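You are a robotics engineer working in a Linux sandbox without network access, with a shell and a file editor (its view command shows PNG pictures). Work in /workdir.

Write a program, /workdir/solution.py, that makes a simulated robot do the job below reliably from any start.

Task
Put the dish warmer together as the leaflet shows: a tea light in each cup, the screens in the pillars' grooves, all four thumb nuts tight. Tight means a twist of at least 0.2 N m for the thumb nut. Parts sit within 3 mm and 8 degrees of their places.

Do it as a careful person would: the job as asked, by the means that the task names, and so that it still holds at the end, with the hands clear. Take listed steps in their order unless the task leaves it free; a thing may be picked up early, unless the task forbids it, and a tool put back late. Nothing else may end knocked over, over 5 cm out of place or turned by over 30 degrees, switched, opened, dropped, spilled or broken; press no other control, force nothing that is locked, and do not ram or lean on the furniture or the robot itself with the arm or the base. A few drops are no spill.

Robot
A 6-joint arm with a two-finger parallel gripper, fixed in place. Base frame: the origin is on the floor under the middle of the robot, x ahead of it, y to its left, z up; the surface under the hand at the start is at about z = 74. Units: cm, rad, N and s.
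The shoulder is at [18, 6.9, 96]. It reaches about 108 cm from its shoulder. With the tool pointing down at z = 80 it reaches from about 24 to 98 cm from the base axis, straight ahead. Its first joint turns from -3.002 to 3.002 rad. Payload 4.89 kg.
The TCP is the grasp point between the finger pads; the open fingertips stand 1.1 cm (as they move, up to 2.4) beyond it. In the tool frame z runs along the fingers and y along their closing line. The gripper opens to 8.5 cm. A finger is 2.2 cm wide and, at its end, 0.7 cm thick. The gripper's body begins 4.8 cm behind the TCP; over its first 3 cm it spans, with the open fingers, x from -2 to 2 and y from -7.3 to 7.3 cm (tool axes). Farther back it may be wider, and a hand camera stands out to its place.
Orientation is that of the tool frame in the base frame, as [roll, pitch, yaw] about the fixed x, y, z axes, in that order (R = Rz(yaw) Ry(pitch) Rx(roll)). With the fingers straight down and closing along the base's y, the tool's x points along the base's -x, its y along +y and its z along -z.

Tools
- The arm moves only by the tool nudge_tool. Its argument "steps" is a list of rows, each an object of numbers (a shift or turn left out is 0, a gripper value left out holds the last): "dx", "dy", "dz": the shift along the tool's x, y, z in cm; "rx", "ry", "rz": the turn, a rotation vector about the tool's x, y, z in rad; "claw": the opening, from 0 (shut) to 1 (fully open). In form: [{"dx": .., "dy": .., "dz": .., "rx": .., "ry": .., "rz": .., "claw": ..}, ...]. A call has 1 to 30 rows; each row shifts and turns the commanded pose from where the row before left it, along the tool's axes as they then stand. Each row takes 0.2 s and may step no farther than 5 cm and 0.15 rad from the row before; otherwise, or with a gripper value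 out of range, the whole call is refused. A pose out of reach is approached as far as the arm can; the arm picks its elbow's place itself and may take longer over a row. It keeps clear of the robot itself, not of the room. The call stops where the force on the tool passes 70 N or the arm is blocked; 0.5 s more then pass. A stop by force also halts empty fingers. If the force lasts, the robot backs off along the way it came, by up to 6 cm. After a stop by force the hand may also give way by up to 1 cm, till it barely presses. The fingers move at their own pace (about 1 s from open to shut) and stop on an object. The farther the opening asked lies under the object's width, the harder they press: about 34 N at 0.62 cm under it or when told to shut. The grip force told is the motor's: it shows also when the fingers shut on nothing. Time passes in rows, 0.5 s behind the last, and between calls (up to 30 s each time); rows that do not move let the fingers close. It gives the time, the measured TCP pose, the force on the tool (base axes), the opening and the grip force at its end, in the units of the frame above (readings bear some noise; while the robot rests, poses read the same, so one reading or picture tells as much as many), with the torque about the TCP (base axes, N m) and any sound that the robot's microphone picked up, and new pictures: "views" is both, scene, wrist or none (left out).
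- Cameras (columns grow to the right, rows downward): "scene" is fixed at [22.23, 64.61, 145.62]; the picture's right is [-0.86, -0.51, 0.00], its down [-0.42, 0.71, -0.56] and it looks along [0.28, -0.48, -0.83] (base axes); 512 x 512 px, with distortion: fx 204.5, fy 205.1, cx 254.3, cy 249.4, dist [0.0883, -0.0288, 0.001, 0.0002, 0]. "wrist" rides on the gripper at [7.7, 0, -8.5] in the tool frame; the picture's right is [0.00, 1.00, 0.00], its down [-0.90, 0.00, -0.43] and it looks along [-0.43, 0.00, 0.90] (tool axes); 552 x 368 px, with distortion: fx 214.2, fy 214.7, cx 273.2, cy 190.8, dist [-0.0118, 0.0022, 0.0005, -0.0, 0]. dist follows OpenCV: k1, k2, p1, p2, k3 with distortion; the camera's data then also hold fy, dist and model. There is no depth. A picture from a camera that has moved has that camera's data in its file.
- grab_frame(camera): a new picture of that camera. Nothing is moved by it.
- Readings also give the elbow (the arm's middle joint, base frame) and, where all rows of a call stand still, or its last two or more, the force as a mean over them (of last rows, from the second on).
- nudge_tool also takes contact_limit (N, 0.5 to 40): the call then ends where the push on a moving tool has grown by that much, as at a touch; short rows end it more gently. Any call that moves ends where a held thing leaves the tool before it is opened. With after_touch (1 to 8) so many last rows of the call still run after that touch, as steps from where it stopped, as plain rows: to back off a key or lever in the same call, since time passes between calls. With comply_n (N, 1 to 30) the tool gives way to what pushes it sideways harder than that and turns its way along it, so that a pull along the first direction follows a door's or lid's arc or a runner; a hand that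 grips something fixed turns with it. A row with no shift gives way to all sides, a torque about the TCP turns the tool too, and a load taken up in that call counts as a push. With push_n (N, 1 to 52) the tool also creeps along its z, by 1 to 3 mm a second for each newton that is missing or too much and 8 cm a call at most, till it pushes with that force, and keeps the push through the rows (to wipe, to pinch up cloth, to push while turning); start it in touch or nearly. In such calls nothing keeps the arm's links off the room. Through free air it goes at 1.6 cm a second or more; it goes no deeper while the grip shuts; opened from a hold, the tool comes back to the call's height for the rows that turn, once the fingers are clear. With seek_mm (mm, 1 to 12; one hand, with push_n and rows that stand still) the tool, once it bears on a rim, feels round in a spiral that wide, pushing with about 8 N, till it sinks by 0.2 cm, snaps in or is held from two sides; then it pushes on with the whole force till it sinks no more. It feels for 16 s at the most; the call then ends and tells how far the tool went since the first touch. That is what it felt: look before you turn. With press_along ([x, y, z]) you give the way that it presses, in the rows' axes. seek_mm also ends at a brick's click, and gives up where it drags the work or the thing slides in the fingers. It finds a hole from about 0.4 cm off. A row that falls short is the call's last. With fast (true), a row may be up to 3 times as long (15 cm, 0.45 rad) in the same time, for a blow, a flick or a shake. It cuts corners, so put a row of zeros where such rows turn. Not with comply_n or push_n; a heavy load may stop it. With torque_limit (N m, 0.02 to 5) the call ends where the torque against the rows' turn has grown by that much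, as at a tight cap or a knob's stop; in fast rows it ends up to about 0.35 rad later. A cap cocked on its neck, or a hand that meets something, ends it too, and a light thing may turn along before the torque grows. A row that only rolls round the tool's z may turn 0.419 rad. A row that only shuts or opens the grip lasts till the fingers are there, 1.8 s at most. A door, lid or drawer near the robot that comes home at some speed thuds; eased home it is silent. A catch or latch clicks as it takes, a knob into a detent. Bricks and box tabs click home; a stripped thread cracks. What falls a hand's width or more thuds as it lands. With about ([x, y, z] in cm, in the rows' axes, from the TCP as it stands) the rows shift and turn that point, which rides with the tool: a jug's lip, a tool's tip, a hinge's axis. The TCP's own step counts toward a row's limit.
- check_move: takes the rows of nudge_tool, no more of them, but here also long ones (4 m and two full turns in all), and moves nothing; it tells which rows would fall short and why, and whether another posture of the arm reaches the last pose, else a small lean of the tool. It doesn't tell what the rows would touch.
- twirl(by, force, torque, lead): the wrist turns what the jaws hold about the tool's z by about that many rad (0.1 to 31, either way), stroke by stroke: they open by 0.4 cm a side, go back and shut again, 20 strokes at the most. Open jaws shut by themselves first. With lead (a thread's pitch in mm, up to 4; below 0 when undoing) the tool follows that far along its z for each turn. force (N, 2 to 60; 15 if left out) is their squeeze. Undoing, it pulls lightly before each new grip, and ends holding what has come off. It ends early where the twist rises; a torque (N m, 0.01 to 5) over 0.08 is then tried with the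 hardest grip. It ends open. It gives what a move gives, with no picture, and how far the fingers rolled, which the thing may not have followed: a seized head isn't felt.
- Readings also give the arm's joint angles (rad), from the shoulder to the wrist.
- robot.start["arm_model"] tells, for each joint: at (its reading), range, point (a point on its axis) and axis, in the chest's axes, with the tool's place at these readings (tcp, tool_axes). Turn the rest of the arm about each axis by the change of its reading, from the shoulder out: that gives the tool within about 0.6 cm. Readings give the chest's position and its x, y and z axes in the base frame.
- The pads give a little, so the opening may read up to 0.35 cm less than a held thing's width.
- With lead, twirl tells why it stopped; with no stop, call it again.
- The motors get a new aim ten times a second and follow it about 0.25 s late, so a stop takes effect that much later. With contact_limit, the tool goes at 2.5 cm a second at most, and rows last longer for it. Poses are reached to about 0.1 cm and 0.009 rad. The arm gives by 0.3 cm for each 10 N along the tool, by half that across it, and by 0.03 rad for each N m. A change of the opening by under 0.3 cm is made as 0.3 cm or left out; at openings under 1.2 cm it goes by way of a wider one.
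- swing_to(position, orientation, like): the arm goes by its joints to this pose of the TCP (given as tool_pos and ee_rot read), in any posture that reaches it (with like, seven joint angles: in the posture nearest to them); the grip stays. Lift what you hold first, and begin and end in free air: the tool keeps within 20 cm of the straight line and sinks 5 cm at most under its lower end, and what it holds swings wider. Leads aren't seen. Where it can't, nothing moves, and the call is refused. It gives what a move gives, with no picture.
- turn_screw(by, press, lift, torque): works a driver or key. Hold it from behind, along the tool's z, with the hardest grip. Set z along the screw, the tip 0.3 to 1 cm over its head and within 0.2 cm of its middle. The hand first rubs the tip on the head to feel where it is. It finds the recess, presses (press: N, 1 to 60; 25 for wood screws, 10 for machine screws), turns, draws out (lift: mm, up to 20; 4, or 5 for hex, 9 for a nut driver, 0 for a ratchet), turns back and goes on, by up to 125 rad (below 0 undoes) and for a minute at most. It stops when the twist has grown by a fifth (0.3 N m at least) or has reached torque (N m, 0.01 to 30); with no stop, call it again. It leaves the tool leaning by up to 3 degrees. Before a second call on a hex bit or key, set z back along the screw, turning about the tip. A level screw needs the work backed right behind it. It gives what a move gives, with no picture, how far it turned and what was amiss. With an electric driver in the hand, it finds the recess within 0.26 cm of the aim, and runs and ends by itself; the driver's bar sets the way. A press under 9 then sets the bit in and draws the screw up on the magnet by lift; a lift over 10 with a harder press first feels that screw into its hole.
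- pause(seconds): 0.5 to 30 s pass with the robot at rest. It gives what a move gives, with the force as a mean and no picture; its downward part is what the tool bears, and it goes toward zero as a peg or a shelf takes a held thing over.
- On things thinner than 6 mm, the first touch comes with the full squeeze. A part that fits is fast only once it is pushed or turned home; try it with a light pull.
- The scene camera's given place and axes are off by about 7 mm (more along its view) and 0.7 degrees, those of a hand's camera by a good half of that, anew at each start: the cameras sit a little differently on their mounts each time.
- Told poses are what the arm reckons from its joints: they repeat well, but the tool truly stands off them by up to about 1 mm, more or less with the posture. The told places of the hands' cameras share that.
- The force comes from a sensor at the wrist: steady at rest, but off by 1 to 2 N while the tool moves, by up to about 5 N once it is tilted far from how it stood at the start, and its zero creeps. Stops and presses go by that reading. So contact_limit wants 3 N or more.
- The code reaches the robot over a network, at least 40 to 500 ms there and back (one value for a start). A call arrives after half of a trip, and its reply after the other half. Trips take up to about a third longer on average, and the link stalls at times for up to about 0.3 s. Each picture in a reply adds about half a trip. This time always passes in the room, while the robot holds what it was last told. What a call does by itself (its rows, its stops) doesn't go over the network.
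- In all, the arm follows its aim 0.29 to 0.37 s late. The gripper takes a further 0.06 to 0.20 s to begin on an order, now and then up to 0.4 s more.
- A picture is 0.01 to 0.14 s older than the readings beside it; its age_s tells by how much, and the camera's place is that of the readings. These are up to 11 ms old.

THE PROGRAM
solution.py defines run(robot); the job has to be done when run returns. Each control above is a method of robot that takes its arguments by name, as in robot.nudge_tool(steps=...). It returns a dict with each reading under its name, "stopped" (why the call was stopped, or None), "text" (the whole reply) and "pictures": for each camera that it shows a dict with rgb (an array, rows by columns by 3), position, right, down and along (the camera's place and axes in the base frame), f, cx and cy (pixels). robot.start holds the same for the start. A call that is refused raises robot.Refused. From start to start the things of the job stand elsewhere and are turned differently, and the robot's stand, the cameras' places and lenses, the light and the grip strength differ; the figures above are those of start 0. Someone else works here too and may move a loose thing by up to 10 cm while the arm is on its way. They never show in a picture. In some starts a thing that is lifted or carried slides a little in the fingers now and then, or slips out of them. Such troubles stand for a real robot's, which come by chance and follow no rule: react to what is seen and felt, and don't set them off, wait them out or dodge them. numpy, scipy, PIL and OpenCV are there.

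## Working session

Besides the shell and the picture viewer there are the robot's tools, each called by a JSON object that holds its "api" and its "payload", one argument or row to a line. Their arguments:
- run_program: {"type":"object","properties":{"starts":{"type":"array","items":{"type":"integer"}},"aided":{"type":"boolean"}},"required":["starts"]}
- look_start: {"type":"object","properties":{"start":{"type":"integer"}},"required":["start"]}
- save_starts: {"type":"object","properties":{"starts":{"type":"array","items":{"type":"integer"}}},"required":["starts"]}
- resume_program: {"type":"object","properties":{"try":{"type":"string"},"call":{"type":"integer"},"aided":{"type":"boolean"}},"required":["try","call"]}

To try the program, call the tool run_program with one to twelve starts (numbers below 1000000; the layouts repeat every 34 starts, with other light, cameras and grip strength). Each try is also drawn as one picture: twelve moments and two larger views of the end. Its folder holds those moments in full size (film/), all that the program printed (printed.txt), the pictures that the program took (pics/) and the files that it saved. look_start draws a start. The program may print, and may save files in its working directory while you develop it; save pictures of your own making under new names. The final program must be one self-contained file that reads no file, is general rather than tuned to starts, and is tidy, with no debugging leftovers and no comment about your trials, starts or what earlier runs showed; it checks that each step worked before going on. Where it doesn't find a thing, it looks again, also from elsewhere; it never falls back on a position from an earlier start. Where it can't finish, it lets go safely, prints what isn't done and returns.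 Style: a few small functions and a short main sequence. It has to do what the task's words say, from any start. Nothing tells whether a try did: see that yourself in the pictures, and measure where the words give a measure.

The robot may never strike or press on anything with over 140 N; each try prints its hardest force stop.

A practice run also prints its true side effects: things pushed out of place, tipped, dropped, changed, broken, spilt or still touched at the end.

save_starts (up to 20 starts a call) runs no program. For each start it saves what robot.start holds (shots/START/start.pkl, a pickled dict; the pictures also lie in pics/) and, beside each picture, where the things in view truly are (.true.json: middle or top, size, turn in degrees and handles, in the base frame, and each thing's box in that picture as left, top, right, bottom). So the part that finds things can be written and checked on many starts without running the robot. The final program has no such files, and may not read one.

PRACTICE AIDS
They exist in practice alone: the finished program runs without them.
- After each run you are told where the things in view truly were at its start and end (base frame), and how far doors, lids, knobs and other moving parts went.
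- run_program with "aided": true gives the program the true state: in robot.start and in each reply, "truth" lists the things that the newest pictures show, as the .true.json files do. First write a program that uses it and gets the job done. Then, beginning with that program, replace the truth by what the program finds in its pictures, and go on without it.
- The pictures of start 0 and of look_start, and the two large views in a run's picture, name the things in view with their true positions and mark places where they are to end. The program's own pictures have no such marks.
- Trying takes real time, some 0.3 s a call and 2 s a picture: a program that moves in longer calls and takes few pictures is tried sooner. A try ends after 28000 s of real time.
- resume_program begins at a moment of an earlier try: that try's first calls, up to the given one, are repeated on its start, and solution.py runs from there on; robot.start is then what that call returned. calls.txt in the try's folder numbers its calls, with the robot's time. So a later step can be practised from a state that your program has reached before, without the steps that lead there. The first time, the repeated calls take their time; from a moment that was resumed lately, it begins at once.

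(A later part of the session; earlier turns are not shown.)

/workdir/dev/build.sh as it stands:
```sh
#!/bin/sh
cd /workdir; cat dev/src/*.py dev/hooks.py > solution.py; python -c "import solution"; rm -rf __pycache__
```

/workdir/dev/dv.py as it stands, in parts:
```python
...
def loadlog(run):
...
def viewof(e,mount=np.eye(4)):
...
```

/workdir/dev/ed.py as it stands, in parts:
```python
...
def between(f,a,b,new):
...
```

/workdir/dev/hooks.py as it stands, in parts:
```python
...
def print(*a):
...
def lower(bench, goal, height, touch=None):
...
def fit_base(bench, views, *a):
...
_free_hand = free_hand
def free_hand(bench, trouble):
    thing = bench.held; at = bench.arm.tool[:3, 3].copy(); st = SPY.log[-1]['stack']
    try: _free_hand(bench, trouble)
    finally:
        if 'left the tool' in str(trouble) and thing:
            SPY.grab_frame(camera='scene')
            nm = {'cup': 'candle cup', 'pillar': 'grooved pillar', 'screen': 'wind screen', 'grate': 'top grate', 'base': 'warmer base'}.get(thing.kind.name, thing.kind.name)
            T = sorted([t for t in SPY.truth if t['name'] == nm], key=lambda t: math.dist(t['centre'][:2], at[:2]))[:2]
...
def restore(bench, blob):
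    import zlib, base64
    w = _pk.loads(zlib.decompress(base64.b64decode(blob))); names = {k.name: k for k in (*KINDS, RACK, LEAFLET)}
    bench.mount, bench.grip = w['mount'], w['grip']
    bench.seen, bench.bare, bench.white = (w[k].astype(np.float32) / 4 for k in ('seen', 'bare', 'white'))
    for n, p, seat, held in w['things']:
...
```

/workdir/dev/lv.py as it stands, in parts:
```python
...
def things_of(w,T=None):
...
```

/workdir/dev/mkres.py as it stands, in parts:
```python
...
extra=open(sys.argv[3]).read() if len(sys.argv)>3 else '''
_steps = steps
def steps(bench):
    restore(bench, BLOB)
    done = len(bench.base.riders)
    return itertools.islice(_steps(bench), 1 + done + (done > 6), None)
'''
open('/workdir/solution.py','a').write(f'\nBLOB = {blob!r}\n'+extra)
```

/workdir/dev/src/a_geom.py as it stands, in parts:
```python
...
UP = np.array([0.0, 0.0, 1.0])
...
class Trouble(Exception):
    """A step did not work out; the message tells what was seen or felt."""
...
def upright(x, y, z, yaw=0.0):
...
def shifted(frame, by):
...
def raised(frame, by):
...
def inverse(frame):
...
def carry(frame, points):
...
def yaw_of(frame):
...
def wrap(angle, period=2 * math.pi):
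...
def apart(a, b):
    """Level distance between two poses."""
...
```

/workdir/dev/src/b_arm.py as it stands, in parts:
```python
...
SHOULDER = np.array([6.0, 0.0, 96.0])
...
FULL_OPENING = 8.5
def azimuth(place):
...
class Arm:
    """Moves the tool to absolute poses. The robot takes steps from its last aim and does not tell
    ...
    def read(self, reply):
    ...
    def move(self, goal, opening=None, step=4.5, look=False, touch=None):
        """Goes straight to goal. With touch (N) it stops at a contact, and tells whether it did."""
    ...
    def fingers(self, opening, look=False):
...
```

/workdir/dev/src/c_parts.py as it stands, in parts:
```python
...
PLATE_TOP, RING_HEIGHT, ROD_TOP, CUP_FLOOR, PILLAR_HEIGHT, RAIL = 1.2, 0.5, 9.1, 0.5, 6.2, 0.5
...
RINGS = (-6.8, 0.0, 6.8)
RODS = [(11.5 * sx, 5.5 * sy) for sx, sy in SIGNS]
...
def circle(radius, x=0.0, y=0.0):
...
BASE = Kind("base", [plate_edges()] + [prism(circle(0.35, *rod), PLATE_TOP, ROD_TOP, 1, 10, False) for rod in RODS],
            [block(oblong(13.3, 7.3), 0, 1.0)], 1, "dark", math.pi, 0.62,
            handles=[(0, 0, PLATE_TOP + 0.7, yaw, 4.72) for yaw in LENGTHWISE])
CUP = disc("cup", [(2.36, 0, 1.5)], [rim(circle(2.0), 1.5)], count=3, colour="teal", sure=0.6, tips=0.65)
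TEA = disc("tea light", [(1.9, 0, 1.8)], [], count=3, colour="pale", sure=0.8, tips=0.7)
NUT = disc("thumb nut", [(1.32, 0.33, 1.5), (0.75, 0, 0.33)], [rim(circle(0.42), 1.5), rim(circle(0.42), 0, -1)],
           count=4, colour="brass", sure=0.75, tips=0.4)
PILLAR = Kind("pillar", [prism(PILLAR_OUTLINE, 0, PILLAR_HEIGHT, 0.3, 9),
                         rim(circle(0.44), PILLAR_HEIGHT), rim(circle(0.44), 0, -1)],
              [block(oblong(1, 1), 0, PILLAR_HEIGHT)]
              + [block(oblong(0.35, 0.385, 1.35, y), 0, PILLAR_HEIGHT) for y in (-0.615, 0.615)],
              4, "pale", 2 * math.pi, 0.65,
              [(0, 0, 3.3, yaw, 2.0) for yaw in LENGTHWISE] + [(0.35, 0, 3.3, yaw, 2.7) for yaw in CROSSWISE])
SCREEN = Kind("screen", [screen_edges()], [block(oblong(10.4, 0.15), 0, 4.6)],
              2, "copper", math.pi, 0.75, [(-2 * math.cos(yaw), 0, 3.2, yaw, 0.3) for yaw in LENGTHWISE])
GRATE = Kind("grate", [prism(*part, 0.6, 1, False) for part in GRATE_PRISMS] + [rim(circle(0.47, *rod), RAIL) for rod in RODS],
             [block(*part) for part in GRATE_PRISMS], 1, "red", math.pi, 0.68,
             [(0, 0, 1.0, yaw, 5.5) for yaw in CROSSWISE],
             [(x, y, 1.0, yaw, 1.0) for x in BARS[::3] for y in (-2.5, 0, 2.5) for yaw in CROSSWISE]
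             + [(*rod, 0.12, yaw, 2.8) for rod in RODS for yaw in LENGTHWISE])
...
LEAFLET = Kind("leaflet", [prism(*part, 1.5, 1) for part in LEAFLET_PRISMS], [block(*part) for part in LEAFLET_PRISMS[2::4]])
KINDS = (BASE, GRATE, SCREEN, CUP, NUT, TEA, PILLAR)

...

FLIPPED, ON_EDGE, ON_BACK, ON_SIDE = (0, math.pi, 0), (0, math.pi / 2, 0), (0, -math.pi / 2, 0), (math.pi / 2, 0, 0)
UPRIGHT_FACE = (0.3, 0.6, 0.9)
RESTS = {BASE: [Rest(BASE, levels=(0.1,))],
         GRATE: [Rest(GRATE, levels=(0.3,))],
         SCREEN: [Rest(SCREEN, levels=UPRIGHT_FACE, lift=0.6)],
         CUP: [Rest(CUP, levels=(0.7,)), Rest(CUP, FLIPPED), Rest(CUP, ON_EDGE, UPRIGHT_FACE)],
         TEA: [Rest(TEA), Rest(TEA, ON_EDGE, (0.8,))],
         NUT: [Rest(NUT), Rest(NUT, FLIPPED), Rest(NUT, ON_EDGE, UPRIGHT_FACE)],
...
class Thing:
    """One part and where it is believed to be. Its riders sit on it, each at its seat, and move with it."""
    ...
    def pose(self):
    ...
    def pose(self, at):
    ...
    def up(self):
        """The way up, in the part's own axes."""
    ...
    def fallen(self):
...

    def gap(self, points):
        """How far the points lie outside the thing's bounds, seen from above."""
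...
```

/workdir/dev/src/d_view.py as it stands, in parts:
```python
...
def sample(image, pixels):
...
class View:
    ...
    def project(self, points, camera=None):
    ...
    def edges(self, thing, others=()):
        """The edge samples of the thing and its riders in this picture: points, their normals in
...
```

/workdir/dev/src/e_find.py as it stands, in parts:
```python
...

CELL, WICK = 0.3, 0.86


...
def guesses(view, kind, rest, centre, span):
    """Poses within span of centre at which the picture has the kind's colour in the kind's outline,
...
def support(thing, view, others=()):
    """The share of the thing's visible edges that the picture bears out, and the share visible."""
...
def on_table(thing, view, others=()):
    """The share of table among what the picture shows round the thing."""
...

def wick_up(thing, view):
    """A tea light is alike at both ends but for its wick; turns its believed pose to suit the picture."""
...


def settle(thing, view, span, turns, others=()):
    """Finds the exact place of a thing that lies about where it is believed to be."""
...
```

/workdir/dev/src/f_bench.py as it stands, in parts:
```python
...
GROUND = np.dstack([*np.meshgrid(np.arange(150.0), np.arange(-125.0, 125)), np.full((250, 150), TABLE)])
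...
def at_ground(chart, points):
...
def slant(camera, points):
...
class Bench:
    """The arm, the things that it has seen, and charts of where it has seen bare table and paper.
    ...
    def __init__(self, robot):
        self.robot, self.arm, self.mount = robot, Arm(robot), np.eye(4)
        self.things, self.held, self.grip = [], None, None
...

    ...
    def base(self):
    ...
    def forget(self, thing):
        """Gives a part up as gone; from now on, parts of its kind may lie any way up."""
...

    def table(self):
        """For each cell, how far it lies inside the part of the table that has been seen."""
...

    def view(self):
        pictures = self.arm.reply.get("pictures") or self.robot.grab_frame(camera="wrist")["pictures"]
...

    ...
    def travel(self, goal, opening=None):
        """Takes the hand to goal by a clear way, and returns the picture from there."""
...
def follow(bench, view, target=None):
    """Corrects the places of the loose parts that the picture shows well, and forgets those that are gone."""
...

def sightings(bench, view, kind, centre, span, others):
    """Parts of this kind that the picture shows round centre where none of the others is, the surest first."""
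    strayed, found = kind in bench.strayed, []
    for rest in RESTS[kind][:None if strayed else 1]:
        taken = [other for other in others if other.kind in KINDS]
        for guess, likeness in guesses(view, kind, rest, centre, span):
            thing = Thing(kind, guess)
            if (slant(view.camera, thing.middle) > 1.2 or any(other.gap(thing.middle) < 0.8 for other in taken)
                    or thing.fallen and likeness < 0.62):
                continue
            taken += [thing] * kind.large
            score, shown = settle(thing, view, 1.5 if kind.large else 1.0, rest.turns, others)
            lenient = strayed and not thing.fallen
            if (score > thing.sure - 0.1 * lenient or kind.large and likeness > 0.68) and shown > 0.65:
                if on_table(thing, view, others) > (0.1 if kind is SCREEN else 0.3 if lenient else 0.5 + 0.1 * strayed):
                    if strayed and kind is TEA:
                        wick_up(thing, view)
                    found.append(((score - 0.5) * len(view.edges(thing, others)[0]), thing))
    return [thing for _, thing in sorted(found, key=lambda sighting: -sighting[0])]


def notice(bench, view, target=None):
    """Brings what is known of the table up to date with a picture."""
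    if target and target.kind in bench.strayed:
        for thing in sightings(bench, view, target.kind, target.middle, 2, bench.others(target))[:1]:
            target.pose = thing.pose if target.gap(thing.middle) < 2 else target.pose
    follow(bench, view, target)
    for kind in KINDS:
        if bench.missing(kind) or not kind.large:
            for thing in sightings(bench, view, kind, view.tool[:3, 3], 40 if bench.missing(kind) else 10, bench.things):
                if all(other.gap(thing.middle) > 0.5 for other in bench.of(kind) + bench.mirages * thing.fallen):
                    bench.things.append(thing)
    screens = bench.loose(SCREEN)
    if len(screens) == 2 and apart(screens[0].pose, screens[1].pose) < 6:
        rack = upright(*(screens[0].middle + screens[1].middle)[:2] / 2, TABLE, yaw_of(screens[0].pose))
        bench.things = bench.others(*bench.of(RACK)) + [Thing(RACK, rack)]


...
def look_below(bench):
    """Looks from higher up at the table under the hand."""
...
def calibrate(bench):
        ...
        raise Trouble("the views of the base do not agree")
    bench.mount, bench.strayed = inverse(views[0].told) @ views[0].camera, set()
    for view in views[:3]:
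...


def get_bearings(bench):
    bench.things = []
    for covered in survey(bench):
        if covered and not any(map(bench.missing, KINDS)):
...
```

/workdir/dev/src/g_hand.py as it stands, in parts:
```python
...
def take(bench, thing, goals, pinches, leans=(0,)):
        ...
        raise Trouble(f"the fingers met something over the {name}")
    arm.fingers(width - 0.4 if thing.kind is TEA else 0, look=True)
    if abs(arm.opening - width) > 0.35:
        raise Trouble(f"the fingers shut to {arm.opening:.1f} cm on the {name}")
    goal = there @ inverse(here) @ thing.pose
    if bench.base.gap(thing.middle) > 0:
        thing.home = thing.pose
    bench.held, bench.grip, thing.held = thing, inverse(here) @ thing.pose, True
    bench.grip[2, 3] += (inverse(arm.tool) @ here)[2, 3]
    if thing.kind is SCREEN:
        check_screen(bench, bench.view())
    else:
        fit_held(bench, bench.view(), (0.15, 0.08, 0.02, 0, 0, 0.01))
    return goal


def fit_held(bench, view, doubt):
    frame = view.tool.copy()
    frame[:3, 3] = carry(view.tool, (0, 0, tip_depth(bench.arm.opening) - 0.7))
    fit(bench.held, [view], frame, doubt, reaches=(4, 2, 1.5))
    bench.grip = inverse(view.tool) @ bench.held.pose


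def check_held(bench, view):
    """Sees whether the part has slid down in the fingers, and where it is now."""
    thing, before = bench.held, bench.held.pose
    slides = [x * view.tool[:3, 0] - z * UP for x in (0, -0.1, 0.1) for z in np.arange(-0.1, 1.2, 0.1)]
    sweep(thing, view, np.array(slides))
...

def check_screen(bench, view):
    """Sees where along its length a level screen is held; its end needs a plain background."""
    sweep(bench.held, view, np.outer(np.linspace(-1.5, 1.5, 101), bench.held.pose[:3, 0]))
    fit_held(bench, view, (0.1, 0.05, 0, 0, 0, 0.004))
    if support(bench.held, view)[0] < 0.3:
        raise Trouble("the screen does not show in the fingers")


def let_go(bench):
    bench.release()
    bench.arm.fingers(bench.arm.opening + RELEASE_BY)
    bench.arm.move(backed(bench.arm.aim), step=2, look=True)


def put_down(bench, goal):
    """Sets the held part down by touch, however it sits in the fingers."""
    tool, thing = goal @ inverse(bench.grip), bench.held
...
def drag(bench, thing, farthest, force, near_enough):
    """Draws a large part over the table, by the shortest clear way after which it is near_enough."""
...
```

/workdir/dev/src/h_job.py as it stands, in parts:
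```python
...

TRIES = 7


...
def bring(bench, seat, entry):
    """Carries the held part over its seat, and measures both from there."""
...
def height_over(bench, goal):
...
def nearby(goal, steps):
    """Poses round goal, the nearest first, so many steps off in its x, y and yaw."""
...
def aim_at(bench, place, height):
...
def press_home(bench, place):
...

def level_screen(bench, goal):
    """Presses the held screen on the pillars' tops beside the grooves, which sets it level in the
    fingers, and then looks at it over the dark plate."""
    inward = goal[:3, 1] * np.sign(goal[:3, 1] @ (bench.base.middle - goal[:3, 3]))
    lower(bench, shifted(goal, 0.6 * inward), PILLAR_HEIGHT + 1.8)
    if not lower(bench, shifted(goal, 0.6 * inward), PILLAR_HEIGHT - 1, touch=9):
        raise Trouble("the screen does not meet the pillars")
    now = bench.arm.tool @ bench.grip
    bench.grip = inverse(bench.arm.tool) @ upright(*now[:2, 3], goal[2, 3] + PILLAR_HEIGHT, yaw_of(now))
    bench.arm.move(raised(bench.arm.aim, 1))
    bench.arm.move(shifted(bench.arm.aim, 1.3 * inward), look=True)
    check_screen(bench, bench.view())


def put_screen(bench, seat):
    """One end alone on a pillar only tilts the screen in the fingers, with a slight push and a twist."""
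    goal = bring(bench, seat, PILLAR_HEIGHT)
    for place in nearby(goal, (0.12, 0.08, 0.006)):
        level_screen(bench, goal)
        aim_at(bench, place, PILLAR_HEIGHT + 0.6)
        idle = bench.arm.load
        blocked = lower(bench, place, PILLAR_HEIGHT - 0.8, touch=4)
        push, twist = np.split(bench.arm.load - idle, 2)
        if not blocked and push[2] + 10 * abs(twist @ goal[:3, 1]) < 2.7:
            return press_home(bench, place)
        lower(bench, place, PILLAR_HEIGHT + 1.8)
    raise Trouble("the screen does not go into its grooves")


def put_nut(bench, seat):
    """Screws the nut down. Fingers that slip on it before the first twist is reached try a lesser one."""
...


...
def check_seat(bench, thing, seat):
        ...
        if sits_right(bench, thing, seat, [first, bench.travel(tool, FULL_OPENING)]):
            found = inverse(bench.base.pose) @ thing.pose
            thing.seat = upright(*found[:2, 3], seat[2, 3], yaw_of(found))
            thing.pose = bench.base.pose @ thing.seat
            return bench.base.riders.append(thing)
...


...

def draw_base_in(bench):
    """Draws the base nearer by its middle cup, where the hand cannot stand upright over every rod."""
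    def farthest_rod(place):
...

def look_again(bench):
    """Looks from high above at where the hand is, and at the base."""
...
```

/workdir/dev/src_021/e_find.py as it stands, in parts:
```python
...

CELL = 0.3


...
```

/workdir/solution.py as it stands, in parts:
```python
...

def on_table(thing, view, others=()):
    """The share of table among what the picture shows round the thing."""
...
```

```bash
cd /workdir; cp -r dev/src dev/src_025; python - <<'EOF'
import sys; sys.path.insert(0,'dev'); from ed import *
sub('c','FLIPPED, ON_EDGE, ON_BACK, ON_SIDE = (0, math.pi, 0),','FLIPPED, ON_EDGE, ON_BACK, ON_SIDE = (math.pi, 0, 0),')
sub('c','KINDS = (BASE, GRATE, SCREEN, CUP, NUT, TEA, PILLAR)','KINDS = (BASE, GRATE, SCREEN, CUP, NUT, PILLAR, TEA)')
sub('c','''    def gap(self, points):''','''    def turned_over(self):
        return Thing(self.kind, self.pose @ pose(self.kind.size[2] * UP, FLIPPED))

    def gap(self, points):''')
between('e','def wick_up(','def settle(','''def wrong_way_up(thing, view, others=()):
    """Tells whether the picture clearly shows the thing the other way up than believed.
    A tea light is alike at both ends but for its wick, a dark speck that fades with distance."""
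    if thing.kind is not TEA:
        over = thing.turned_over()
        over.held = thing.held
        return support(over, view, others)[0] > support(thing, view, others)[0] + 0.15
    eye = view.camera[:3, 3] - thing.middle
    facing = eye @ thing.pose[:3, 2] / np.linalg.norm(eye)
    grey = cv2.GaussianBlur(view.light.mean(2), (0, 0), 0.6) + 1e-3
    specks = grey / cv2.morphologyEx(grey, cv2.MORPH_CLOSE, np.ones((7, 7)))
    centre = [(x, y, np.sign(facing)) for x, y in itertools.product(np.arange(-0.4, 0.41, 0.05), repeat=2)]
    darkest = sample(specks, view.project(carry(thing.pose, TEA.middle + centre))).min()
    faintest = 0.75 + 0.028 * (np.linalg.norm(eye) - 13)
    return facing > 0.25 and darkest > faintest or facing < -0.25 and darkest < min(faintest, 0.85)


''')
sub('e','CELL, WICK = 0.3, 0.86\n','CELL = 0.3\n')
between('f','    def table(self):','    def view(self):','''    def table(self, with_robot=True):
        """For each cell, how far it lies inside the table as far as seen, or the room round the robot."""
        cells = np.argwhere(cv2.erode(np.uint8(self.bare > 0.7), np.ones((5, 5))))[:, ::-1]
        room = circle(25, *(SHOULDER - GROUND[0, 0])[:2]) if with_robot or not len(cells) else []
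        hull = cv2.fillConvexPoly(np.zeros(self.bare.shape, np.uint8), cv2.convexHull(np.int32([*cells, *room])), 1)
        return cv2.distanceTransform(hull, cv2.DIST_L2, 5)

''')
between('f','def sightings(','    follow(bench, view, target)','''def sightings(bench, view, kind, centre, span, others):
    """Parts of this kind that the picture shows round centre where none of the others is, the surest first."""
    strayed, found = kind in bench.strayed and [other.kind for other in others].count(kind) < kind.count, []
    for rest in RESTS[kind][:None if strayed else 1]:
        taken = [other for other in others if other.kind in KINDS]
        for guess, likeness in guesses(view, kind, rest, centre, span):
            thing = Thing(kind, guess)
            if (slant(view.camera, thing.middle) > 1.2 or any(other.gap(thing.middle) < 0.8 for other in taken)
                    or thing.fallen and (likeness < 0.62 or at_ground(bench.table(False), thing.middle) < 0.5)):
                continue
            taken += [thing] * kind.large
            score, shown = settle(thing, view, 1.5 if kind.large else 1.0, rest.turns, others)
            lenient = strayed and not thing.fallen
            if (score > thing.sure - 0.1 * lenient or kind.large and likeness > 0.68) and shown > 0.65:
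                if on_table(thing, view, others) > (0.1 if kind is SCREEN else 0.3 if lenient else 0.5):
                    found.append(((score - 0.5) * len(view.edges(thing, others)[0]), thing))
    return [thing for _, thing in sorted(found, key=lambda sighting: -sighting[0])]


def identify(bench, view, target):
    """Sees from close by how a part lies that may have fallen."""
    others = bench.others(target)
    for thing in sightings(bench, view, target.kind, target.middle, 2, others)[:1]:
        if target.gap(thing.middle) < 2:
            agrees = thing.pose[:3, 2] @ target.pose[:3, 2] > -0.5
            target.pose = (thing if agrees else thing.turned_over()).pose
    if wrong_way_up(target, view, others):
        target.pose = target.turned_over().pose


def notice(bench, view, target=None):
    """Brings what is known of the table up to date with a picture."""
    if target and target.kind in bench.strayed and not target.kind.large:
        identify(bench, view, target)
''')
between('g','    arm.fingers(width - 0.4','def fit_held(','''    arm.fingers(width - 0.4 if thing.kind is TEA else 0, look=True)
    if abs(arm.opening - width) > 0.35:
        if not thing.kind.large:
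            bench.forget(thing)
        raise Trouble(f"the fingers shut to {arm.opening:.1f} cm on the {name}")
    return there @ inverse(here) @ thing.pose if hold(bench, thing, here) else None


def hold(bench, thing, aim):
    """Sees how the thing sits in the fingers that shut on it at aim. Lets go if it is the other way up."""
    bench.held, bench.grip, thing.held = thing, inverse(aim) @ thing.pose, True
    bench.grip[2, 3] += (inverse(bench.arm.tool) @ aim)[2, 3]
    view = bench.view()
    if thing.kind is SCREEN:
        check_screen(bench, view)
    elif thing.kind in bench.strayed and not thing.kind.large and wrong_way_up(thing, view):
        let_go(bench)
        thing.pose = thing.turned_over().pose
    else:
        fit_held(bench, view, (0.15, 0.08, 0.02, 0, 0, 0.01))
    if bench.base.gap(thing.middle) > 0:
        thing.home = thing.pose
    return thing.held


''')
between('g','def check_screen(','def let_go(','''def check_screen(bench, view):
    """Sees how far along a level screen is held, by where its top stops standing out from both sides."""
    screen, along = bench.held, np.arange(7.5, 11.9, 0.02)
    fit_held(bench, view, (0, 0.05, 0, 0, 0, 0.004))
    way = np.sign(screen.pose[:3, 0] @ view.tool[:3, 0])
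    lines = carry(screen.pose, [[(way * x, y, SCREEN.size[2]) for x in along] for y in (-0.3, 0, 0.3)])
    left, top, right = sample(view.light, view.project(lines)) ** 0.45
    ridge = np.minimum(np.linalg.norm(top - left, axis=1), np.linalg.norm(top - right, axis=1))
    end = along[np.argmax(np.cumsum(ridge - 0.5 * np.median(ridge[50:130])))]
    bench.grip = bench.grip @ pose((way * (end - SCREEN.size[0] / 2), 0, 0))
    screen.pose = view.tool @ bench.grip
    if support(screen, view)[0] < 0.3:
        raise Trouble("the screen does not show in the fingers")


''')
EOF
cat > dev/k22.py <<'EOF'
exec(open('/workdir/dev/off.py').read())
class B: pass
for run in sys.argv[1:]:
    L=loadlog(run); out=[]
    P=[e for e in L if 'png' in e and 'world' in e]
    for i,e in enumerate(P[:-1]):
        w=P[i+1]['world']; lev='level_screen' in e['stack']
        if lev: g=e['world']['grip']
        elif e['stack'][-1]=='fingers' and 'take' in e['stack'] and any(t[0]=='screen' and t[3] for t in w['things']): g=w['grip']
        else: continue
        v=viewof(e,w['mount']); b=B(); b.arm=B(); b.arm.opening=e['state']['gripper_width']; b.grip=g.copy(); b.held=Thing(SCREEN,v.tool@g); b.held.held=True
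        try: check_screen(b,v)
        except Trouble: out.append('T')
        out.append(f"{'L' if lev else 'take'}{b.grip[0,3]-g[0,3]:+.2f}")
    print(run,' '.join(out))
EOF
python dev/k22.py 022_start{0,1,2,7,8,9,10,11,12} 025_start8 025_start9
```

```text
022_start0 L+0.08 L-0.04 L+0.02 L+0.02 L+0.00 L+0.18 L+0.04 L+0.02 L+0.00
022_start1 L-0.00 L+0.15 L-0.00
022_start2 L+0.06 L+0.90
022_start7 L-0.06 L+0.44
022_start8 L+0.60 L+0.74 L+0.24 L+0.24
022_start9 L-0.04 L-0.00
022_start10 L-0.02 L+0.80
022_start11 L+0.20 L+0.08
022_start12 
025_start8 L-0.00
025_start9 L-0.04 L-0.04 L-0.04 L-0.04
```

```bash
cd /workdir; sed -i "s/elif e\['stack'\]\[-1\]=='fingers' and 'take' in e\['stack'\] and/elif e['state']['gripper_width']<.7 and 'take' in e['stack'] and/; s/if lev: g=/if lev and run<'023': continue\n        if lev: g=/" dev/k22.py; python dev/k22.py 022_start{0,1,2,7,8,9,10,11,12} 025_start8 025_start9; python - <<'EOF'
import sys; sys.path.insert(0,'/workdir/dev'); from ed import *
between('h','def level_screen(','def put_nut(','''def level_screen(bench, goal):
    """Presses the held screen on the plate between cups and pillars, which sets it level in the fingers."""
    beside = shifted(goal, 1.75 * goal[:3, 1] * np.sign(goal[:3, 1] @ (bench.base.middle - goal[:3, 3])))
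    lower(bench, beside, PILLAR_HEIGHT + 2)
    lower(bench, beside, 2.5)
    if not lower(bench, beside, -1, touch=9) or height_over(bench, goal) > 1.5:
        raise Trouble("the screen does not meet the plate")
    now = bench.arm.tool @ bench.grip
    bench.grip = inverse(bench.arm.tool) @ upright(*now[:2, 3], goal[2, 3], yaw_of(now))
    bench.arm.move(raised(bench.arm.aim, PILLAR_HEIGHT + 0.8), step=2, look=True)
    check_screen(bench, bench.view())


def put_screen(bench, seat):
    """One end alone on a pillar only tilts the screen in the fingers, with a slight push and a twist."""
    goal = bring(bench, seat, PILLAR_HEIGHT)
    level_screen(bench, goal)
    for place in nearby(goal, (0.12, 0.08, 0.006))[:11]:
        aim_at(bench, place, PILLAR_HEIGHT + 0.6)
        idle = bench.arm.load
        blocked = lower(bench, place, PILLAR_HEIGHT - 0.7, touch=4)
        push, twist = np.split(bench.arm.load - idle, 2)
        if not blocked and push[2] + 10 * abs(twist @ goal[:3, 1]) < 2.7:
            return press_home(bench, place)
        lower(bench, place, PILLAR_HEIGHT + 2)
        level_screen(bench, goal)
    raise Trouble("the screen does not go into its grooves")


''')
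sub('h','''            found = inverse(bench.base.pose) @ thing.pose
            thing.seat = upright(*found[:2, 3], seat[2, 3], yaw_of(found))
''','''            found, play = inverse(bench.base.pose) @ thing.pose, 0.06 if thing.kind is PILLAR else 0.2
            thing.seat = upright(*np.clip(found[:2, 3], seat[:2, 3] - play, seat[:2, 3] + play), seat[2, 3], yaw_of(found))
''')
between('h','def draw_base_in(','def free_hand(','''def farthest_rod(base_pose):
    return max(math.dist(carry(base_pose, (*rod, 0))[:2], SHOULDER[:2]) for rod in RODS)


def draw_base_in(bench):
    """Draws the base nearer by its middle cup, so that the hand can stand upright over every rod."""
    drag(bench, bench.base, 7, 22, lambda place: farthest_rod(place) < 88.7)
    fit_base(bench, [bench.view()])


def seats(bench):
    """Every part's seat on the base and the way to put it there, in the order of the leaflet."""
    for x in RINGS:
        yield CUP, upright(x, 0, PLATE_TOP), put_cup
    for cup in bench.seated(CUP):
        yield TEA, upright(*cup.seat[:2, 3], PLATE_TOP + CUP_FLOOR), put_tea
    for x, y in RODS:
        yield PILLAR, upright(x, y, PLATE_TOP, math.pi * (x > 0)), put_on_rods
    for side in (1, -1):
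        one, other = (carry(p.seat, (1.3, 0, 0)) for p in bench.seated(PILLAR) if p.seat[1, 3] * side > 0)
        yield SCREEN, upright(*(one + other) / 2, math.atan((one - other)[1] / (one - other)[0])), put_screen
    yield GRATE, upright(0, 0, PLATE_TOP + PILLAR_HEIGHT), put_on_rods
    for x, y in RODS:
        yield NUT, upright(x, y, PLATE_TOP + PILLAR_HEIGHT + RAIL), put_nut


def next_step(bench):
    if not bench.calibrated:
        return get_bearings,
    for kind, seat, put in seats(bench):
        if all(apart(thing.seat, seat) > 1 for thing in bench.seated(kind)):
            if kind is PILLAR and farthest_rod(bench.base.pose) > 89.3 and not bench.seated(PILLAR):
                return draw_base_in,
            return install, kind, seat, put


''')
between('h','def look_again(',None,'''def check_pillars(bench):
    """Gives a pillar up as loose where it has been turned on its rod."""
    for pillar in bench.seated(PILLAR):
        if all(screen.gap(pillar.middle) > 2 for screen in bench.seated(SCREEN)) and not bench.seated(GRATE):
            for tool in over(bench, pillar.middle, azimuth(pillar.middle), 16):
                view, before, others = bench.travel(tool, FULL_OPENING), pillar.pose, bench.others(pillar)
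                score = settle(pillar, view, 0.8, np.arange(0, 2 * math.pi, 0.07), others)[0]
                if score > 0.6 and abs(wrap(yaw_of(pillar.pose) - yaw_of(before))) > 0.1:
                    pillar.seat = None
                    bench.base.riders.remove(pillar)
                else:
                    pillar.pose = before


def look_again(bench):
    """Looks from high above at where the hand is, and at the base."""
    look_below(bench)
    if bench.calibrated:
        for tool in over(bench, bench.base.middle, azimuth(bench.base.middle), 27):
            fit_base(bench, [bench.travel(tool, FULL_OPENING)], 11, np.arange(-0.6, 0.6, 0.04))
        check_pillars(bench)


def recover(bench, trouble):
    """Frees the hand and looks round, as often as that takes or is allowed."""
    while bench.troubles < TRIES + 2:
        print(f"Trouble: {trouble}.")
        bench.troubles += 1
        try:
            free_hand(bench, trouble)
            return look_again(bench)
        except (Trouble, bench.robot.Refused) as error:
            trouble = error


def run(robot):
    bench = Bench(robot)
    for _ in range(MOST_STEPS):
        step = next_step(bench)
        if step is None or bench.troubles >= TRIES:
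            break
        try:
            step[0](bench, *step[1:])
            bench.troubles = 0
        except (Trouble, robot.Refused) as trouble:
            recover(bench, trouble)
    seated = [thing.kind for thing in bench.things if thing.seat is not None]
    left = [f"{kind.count - seated.count(kind)} x {kind.name}" for kind in KINDS[1:] if seated.count(kind) < kind.count]
    print("Not in place: " + ", ".join(left) if left else "The dish warmer is put together.")
''')
sub('h','TRIES = 7\n','TRIES, MOST_STEPS = 8, 70\n')
sub('f','self.robot, self.arm, self.mount = robot, Arm(robot), np.eye(4)','self.robot, self.arm, self.mount, self.calibrated = robot, Arm(robot), np.eye(4), False')
sub('f','bench.mount, bench.strayed = inverse(views[0].told) @ views[0].camera, set()','bench.mount, bench.calibrated, bench.strayed = inverse(views[0].told) @ views[0].camera, True, set()')
sub('/workdir/dev/hooks.py',"bench.mount, bench.grip = w['mount'], w['grip']","bench.mount, bench.grip, bench.calibrated = w['mount'], w['grip'], True")
sub('/workdir/dev/mkres.py','''_steps = steps
def steps(bench):
    restore(bench, BLOB)
    done = len(bench.base.riders)
    return itertools.islice(_steps(bench), 1 + done + (done > 6), None)
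''','''def get_bearings(bench):
    restore(bench, BLOB)
''')
EOF
dev/build.sh
```

```text
022_start0 take-0.02 take-0.04
022_start1 take+0.08 take+0.06 take-0.02
022_start2 take+0.04 take-0.02
022_start7 take-0.00 take+0.00
022_start8 take-0.02 take-0.02
022_start9 take-0.02 take+0.04
022_start10 take-0.02 take-0.02
022_start11 take+0.04 take+0.62 take+0.00
022_start12 take-0.02 take-0.00 take-0.34 take+0.06 take+0.06
025_start8 take-0.02 L-0.00 take-0.02 take-0.02 take-0.04 take-0.02 take-0.02 take-0.02
025_start9 take-0.02 L-0.04 take+0.00 L-0.04 take+0.00 L-0.04 take-0.02 L-0.04 take+0.18 take-0.00 take-0.02 take+1.48
```

```bash
cd /workdir; python - <<'EOF'
import sys; sys.path.insert(0,'/workdir/dev'); from ed import *
sub('h','    lower(bench, beside, 2.5)\n','')
EOF
cat > dev/k23.py <<'EOF'
exec(open('/workdir/dev/off.py').read())
import collections
R=collections.defaultdict(list)
for run in sys.argv[1:]:
    P=[e for e in loadlog(run) if 'png' in e and 'world' in e]
    for i,e in enumerate(P[:-1]):
        w=P[i+1]['world']
        if e['stack'][-1]=='take' and not any(t[3] for t in e['world']['things']) and any(t[3] and t[0] in ('cup','thumb nut') for t in w['things']):
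            v=viewof(e,w['mount']); t=[t for t in things_of(w,v.tool) if t.held][0]; o=t.turned_over(); o.held=True
            R[t.kind.name,'hand'].append((round(support(o,v)[0]-support(t,v)[0],2),run[9:],e['n']))
            v=viewof(P[i-1],w['mount']); t.held=o.held=False
            R[t.kind.name,'look'].append((round(support(o,v)[0]-support(t,v)[0],2),run[9:],e['n']))
for k in R: r=sorted(R[k]); print(k,len(r),r[0][0],r[len(r)//2][0],[(float(a),b,c) for a,b,c in r[-5:]])
EOF
python dev/k23.py 022_start{0,1,2,5,7,8,9,10,11,12} 023_start2 023_start7;  sed -i "s/CHAOS = .*/CHAOS = {'tea light': 0.5, 'pillar': 0.5, 'thumb nut': 1}/" dev/chaos.py; dev/build.sh; cat dev/chaos.py >> solution.py; python -c "import solution"; rm -rf __pycache__
```

```text
('cup', 'hand') 40 -0.16 -0.04 [(0.02, '7', 53), (0.02, '7', 98), (0.02, '9', 67), (0.05, '2', 66), (0.09, '1', 28)]
('cup', 'look') 40 -0.15 -0.03 [(0.04, '2', 66), (0.05, '12', 21), (0.05, '7', 98), (0.09, '1', 28), (0.13, '7', 53)]
('thumb nut', 'hand') 29 -0.69 -0.62 [(-0.57, '2', 316), (-0.53, '8', 336), (-0.52, '7', 312), (0.3, '0', 467), (0.34, '1', 360)]
('thumb nut', 'look') 29 -0.6 -0.51 [(-0.21, '11', 295), (-0.21, '2', 254), (-0.18, '9', 353), (-0.01, '0', 467), (0.13, '1', 360)]
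```

```bash
cd /workdir; python - <<'EOF'
import sys; sys.path.insert(0,'/workdir/dev'); from ed import *
sub('e','return support(over, view, others)[0] > support(thing, view, others)[0] + 0.15','return evidence(over, view, others) > evidence(thing, view, others) + 8')
sub('e','def on_table(','''def evidence(thing, view, others=()):
    """How many more of the thing's edge samples show than a bare half."""
    return (support(thing, view, others)[0] - 0.5) * len(view.edges(thing, others)[0])


def on_table(''')
sub('f','''                    found.append(((score - 0.5) * len(view.edges(thing, others)[0]), thing))
    return [thing for _, thing in sorted(found, key=lambda sighting: -sighting[0])]''','''                    found.append(thing)
    return sorted(found, key=lambda thing: -evidence(thing, view, others))''')
EOF
sed -i 's/support(o,v)\[0\]-support(t,v)\[0\]/evidence(o,v)-evidence(t,v)/g' dev/k23.py; python dev/k23.py 022_start{0,1,2,5,7,8,9,10,11,12} 023_start2 023_start7; dev/build.sh; cat dev/chaos.py >> solution.py; python -c "import solution"; rm -rf __pycache__
```

```text
('cup', 'hand') 40 -15.55 -8.72 [(-5.5, '10', 24), (-5.4, '7', 98), (-5.12, '7', 53), (-4.43, '1', 28), (-3.4, '8', 27)]
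('cup', 'look') 40 -16.0 -14.54 [(-6.1, '1', 28), (-5.74, '7', 21), (-5.64, '8', 27), (-3.09, '9', 57), (0.48, '7', 53)]
('thumb nut', 'hand') 29 -40.71 -34.64 [(-31.58, '2', 316), (-31.1, '11', 295), (-30.8, '7', 312), (16.13, '0', 467), (22.01, '1', 360)]
('thumb nut', 'look') 29 -31.84 -27.07 [(-19.8, '11', 295), (-17.49, '2', 254), (-17.44, '9', 353), (8.93, '0', 467), (9.56, '1', 360)]
```

{"api": "run_program", "payload": {
  "starts": [8,10],
  "aided": true
}}

```text
start 8: the program ran to its end; ended at 978 s after 268 calls; force stops 0; side effects: none; picture: runs/026_start8/film.png
truly, at the start (base frame, cm): warmer base middle [59.4, -19.5, 78.5], turned 158.0 degrees; candle cup middle [52.6, -47.4, 74.7], turned -132.0 degrees; tea light middle [75.0, -32.1, 74.9], turned -161.0 degrees; candle cup middle [37.8, -62.0, 74.7], turned 139.0 degrees; tea light middle [27.4, -36.5, 74.9], turned 174.0 degrees; candle cup middle [64.4, -54.9, 74.7], turned -176.0 degrees; tea light middle [31.6, -55.0, 74.9], turned 169.0 degrees; grooved pillar middle [67.2, -68.2, 77.1], turned -63.0 degrees; grooved pillar middle [75.9, -42.9, 77.1], turned 69.0 degrees; grooved pillar middle [41.1, -37.8, 77.1], turned -29.0 degrees; grooved pillar middle [47.1, -62.7, 77.1], turned 43.0 degrees; wind screen middle [83.4, -14.1, 76.9], turned -45.0 degrees; wind screen middle [79.9, -17.6, 76.9], turned -45.0 degrees; top grate middle [98.2, -2.6, 75.1], turned -52.0 degrees; thumb nut middle [60.8, -47.1, 74.7], turned 158.0 degrees; thumb nut middle [47.5, -51.9, 74.7], turned -92.0 degrees
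truly, at the end (base frame, cm): warmer base middle [59.4, -19.5, 78.5], turned 158.0 degrees; candle cup middle [65.7, -22.1, 76.0], turned -139.0 degrees; tea light middle [75.0, -32.1, 74.9], turned -161.0 degrees; candle cup middle [59.3, -19.5, 76.0], turned -138.0 degrees; tea light middle [27.4, -36.5, 74.9], turned 174.0 degrees; candle cup middle [53.1, -17.0, 76.0], turned -13.0 degrees; tea light middle [31.6, -55.0, 74.9], turned 169.0 degrees; grooved pillar middle [67.2, -68.2, 77.1], turned -63.0 degrees; grooved pillar middle [75.9, -42.9, 77.1], turned 69.0 degrees; grooved pillar middle [41.1, -37.8, 77.1], turned -29.0 degrees; grooved pillar middle [47.1, -62.7, 77.1], turned 43.0 degrees; wind screen middle [83.4, -14.1, 76.9], turned -45.0 degrees; wind screen middle [79.9, -17.6, 76.9], turned -45.0 degrees; top grate middle [98.2, -2.6, 75.1], turned -52.0 degrees; thumb nut middle [60.8, -47.1, 74.7], turned 158.0 degrees; thumb nut middle [47.5, -51.9, 74.7], turned -92.0 degrees
[59] Trouble: stopped in row 5: the held thing left the tool; the commanded pose is now the measured one.
[63] DROP candle cup ['install', 'put_cup', 'bring', 'bring'] tool [ 53.1 -17.1  81. ] from [ 64.4 -54.9] on base [6.7 0.  7. ] [([53.1, -17.0, 76.0], 0), ([59.3, -19.5, 76.0], 0)]
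[90] Trouble: no cup was found.
[119] Trouble: no cup was found.
[148] Trouble: no cup was found.
[177] Trouble: no cup was found.
[206] Trouble: no cup was found.
[235] Trouble: no cup was found.
[264] Trouble: no cup was found.
[268] Not in place: 1 x grate, 2 x screen, 1 x cup, 4 x thumb nut, 4 x pillar, 3 x tea light
cpu 152 seated 2

start 10: the program ran to its end; ended at 3479 s after 1020 calls; force stops 0; side effects: none; picture: runs/026_start10/film.png
truly, at the start (base frame, cm): warmer base middle [60.6, 25.6, 78.5], turned 80.0 degrees; candle cup middle [65.7, -1.4, 74.7], turned -63.0 degrees; tea light middle [53.5, -14.5, 74.9], turned -12.0 degrees; candle cup middle [76.5, 18.2, 74.7], turned -170.0 degrees; tea light middle [69.4, -17.4, 74.9], turned -49.0 degrees; candle cup middle [85.3, 4.8, 74.7], turned -84.0 degrees; tea light middle [42.2, 1.0, 74.9], turned -178.0 degrees; grooved pillar middle [63.6, 6.0, 77.1], turned -1.0 degrees; grooved pillar middle [88.3, -8.5, 77.1], turned -89.0 degrees; grooved pillar middle [74.8, 9.4, 77.1], turned -24.0 degrees; grooved pillar middle [57.9, 6.2, 77.1], turned -57.0 degrees; wind screen middle [64.0, 49.0, 76.9], turned 0.0 degrees; wind screen middle [64.0, 44.0, 76.9], turned 0.0 degrees; top grate middle [62.1, 70.7, 75.1], turned 47.0 degrees; thumb nut middle [70.5, -11.4, 74.7], turned 160.0 degrees; thumb nut middle [37.2, -5.9, 74.7], turned 92.0 degrees
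truly, at the end (base frame, cm): warmer base middle [60.6, 25.6, 78.5], turned 80.0 degrees; candle cup middle [59.5, 19.0, 75.9], turned 151.0 degrees; tea light middle [59.5, 19.1, 76.6], turned -68.0 degrees; candle cup middle [60.6, 25.6, 75.9], turned -150.0 degrees; tea light middle [61.9, 32.2, 76.6], turned 71.0 degrees; candle cup middle [61.8, 32.2, 75.9], turned 88.0 degrees; tea light middle [60.5, 25.6, 76.6], turned -166.0 degrees; grooved pillar middle [67.9, 35.6, 78.3], turned -100.0 degrees; grooved pillar middle [64.1, 13.7, 78.3], turned 80.0 degrees; grooved pillar middle [53.3, 15.7, 78.3], turned 80.0 degrees; grooved pillar middle [57.1, 37.5, 78.3], turned -101.0 degrees; wind screen middle [66.1, 24.6, 77.5], turned 80.0 degrees; wind screen middle [55.2, 26.7, 77.5], turned 80.0 degrees; top grate middle [60.7, 25.7, 82.5], turned 80.0 degrees; thumb nut middle [68.0, 36.0, 82.6], turned -129.0 degrees; thumb nut middle [42.4, 23.0, 75.3], turned -91.0 degrees
431] DROP thumb nut ['install', 'put_nut', 'bring'] tool [ 47.1 -15.9  87.8] from [ 47.2 -16. ] on base [-43.2   6.1  13.8] [([37.2, -5.9, 74.7], 0), ([70.5, -11.4, 74.7], 0)]
[459] Trouble: the held thing left the tool (test).
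[463] DROP thumb nut ['install', 'put_nut', 'bring'] tool [65.2 -8.  86.5] from [65.2 -8.1] on base [-32.3 -10.2  12.5] [([70.5, -11.4, 74.7], 0), ([37.2, -5.9, 74.7], 0)]
[483] fetch thumb nut [37.2 -5.8 74.8] up [0. 0. 1.]
[492] put down thumb nut [47.  -7.  74.8] tilt 0 [([47.0, -6.8, 74.7], 0)]
[500] Trouble: the held thing left the tool (test).
[504] DROP thumb nut ['install', 'put_nut', 'bring'] tool [47.  -6.8 85.9] from [47.1 -6.9] on base [-34.3   7.9  11.9] [([40.3, 14.0, 74.7], 180), ([68.0, 36.0, 82.6], 0)]
[510] fetch thumb nut [40.5 14.7 74.8] up [ 0.  0. -1.]
[515] Trouble: the fingers shut to 0.0 cm on the thumb nut.
[525] fetch thumb nut [39.6 15.4 74.8] up [ 0.  0. -1.]
[536] put down thumb nut [42.6 21.5 75.3] tilt 90 [([42.6, 21.5, 75.3], 90)]
[537] fetch thumb nut [42.6 21.5 75.3] up [-1.  0.  0.]
[547] put down thumb nut [41.9 22.  75.3] tilt 90 [([41.9, 22.0, 75.3], 90)]
[598] fetch thumb nut [62.1 -9.3 75.3] up [-1.  0.  0.]
[607] put down thumb nut [61.9 -9.  74.8] tilt 0 [([41.9, 22.0, 75.3], 90)]
[640] fetch thumb nut [42.2 22.2 74.8] up [0. 0. 1.]
[642] fetch thumb nut [42.2 22.2 75.3] up [-1.  0.  0.]
[650] put down thumb nut [41.9 23.1 75.3] tilt 90 [([42.4, 23.0, 75.3], 90)]
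[688] fetch thumb nut [42.3 23.  74.8] up [0. 0. 1.]
[690] Trouble: the thumb nut is not where it was seen.
[744] fetch thumb nut [61.5 -8.2 74.8] up [ 0.  0. -1.]
[749] Trouble: the fingers shut to 0.0 cm on the thumb nut.
[803] fetch thumb nut [64.3 -7.2 74.8] up [ 0.  0. -1.]
[808] Trouble: the fingers shut to 0.0 cm on the thumb nut.
[852] fetch thumb nut [42.3 23.  74.8] up [0. 0. 1.]
[854] Trouble: the thumb nut is not where it was seen.
[908] fetch thumb nut [62.9 -6.9 74.8] up [ 0.  0. -1.]
[917] put down thumb nut [63.6 -7.5 75.3] tilt 90 [([42.4, 23.0, 75.3], 90)]
[943] fetch thumb nut [63.3 -7.9 74.8] up [0. 0. 1.]
[945] fetch thumb nut [63.6 -8.1 75.3] up [-1.  0.  0.]
[953] put down thumb nut [64.  -8.  74.7] tilt 0 [([42.4, 23.0, 75.3], 90)]
[955] fetch thumb nut [64.1 -8.  74.8] up [ 0.  0. -1.]
[963] put down thumb nut [64.6 -8.5 75.3] tilt 90 [([42.4, 23.0, 75.3], 90)]
[987] Trouble: the thumb nut is not where it was seen.
[1016] Trouble: no thumb nut was found.
[1020] Not in place: 2 x thumb nut
cpu 400 seated 15
```

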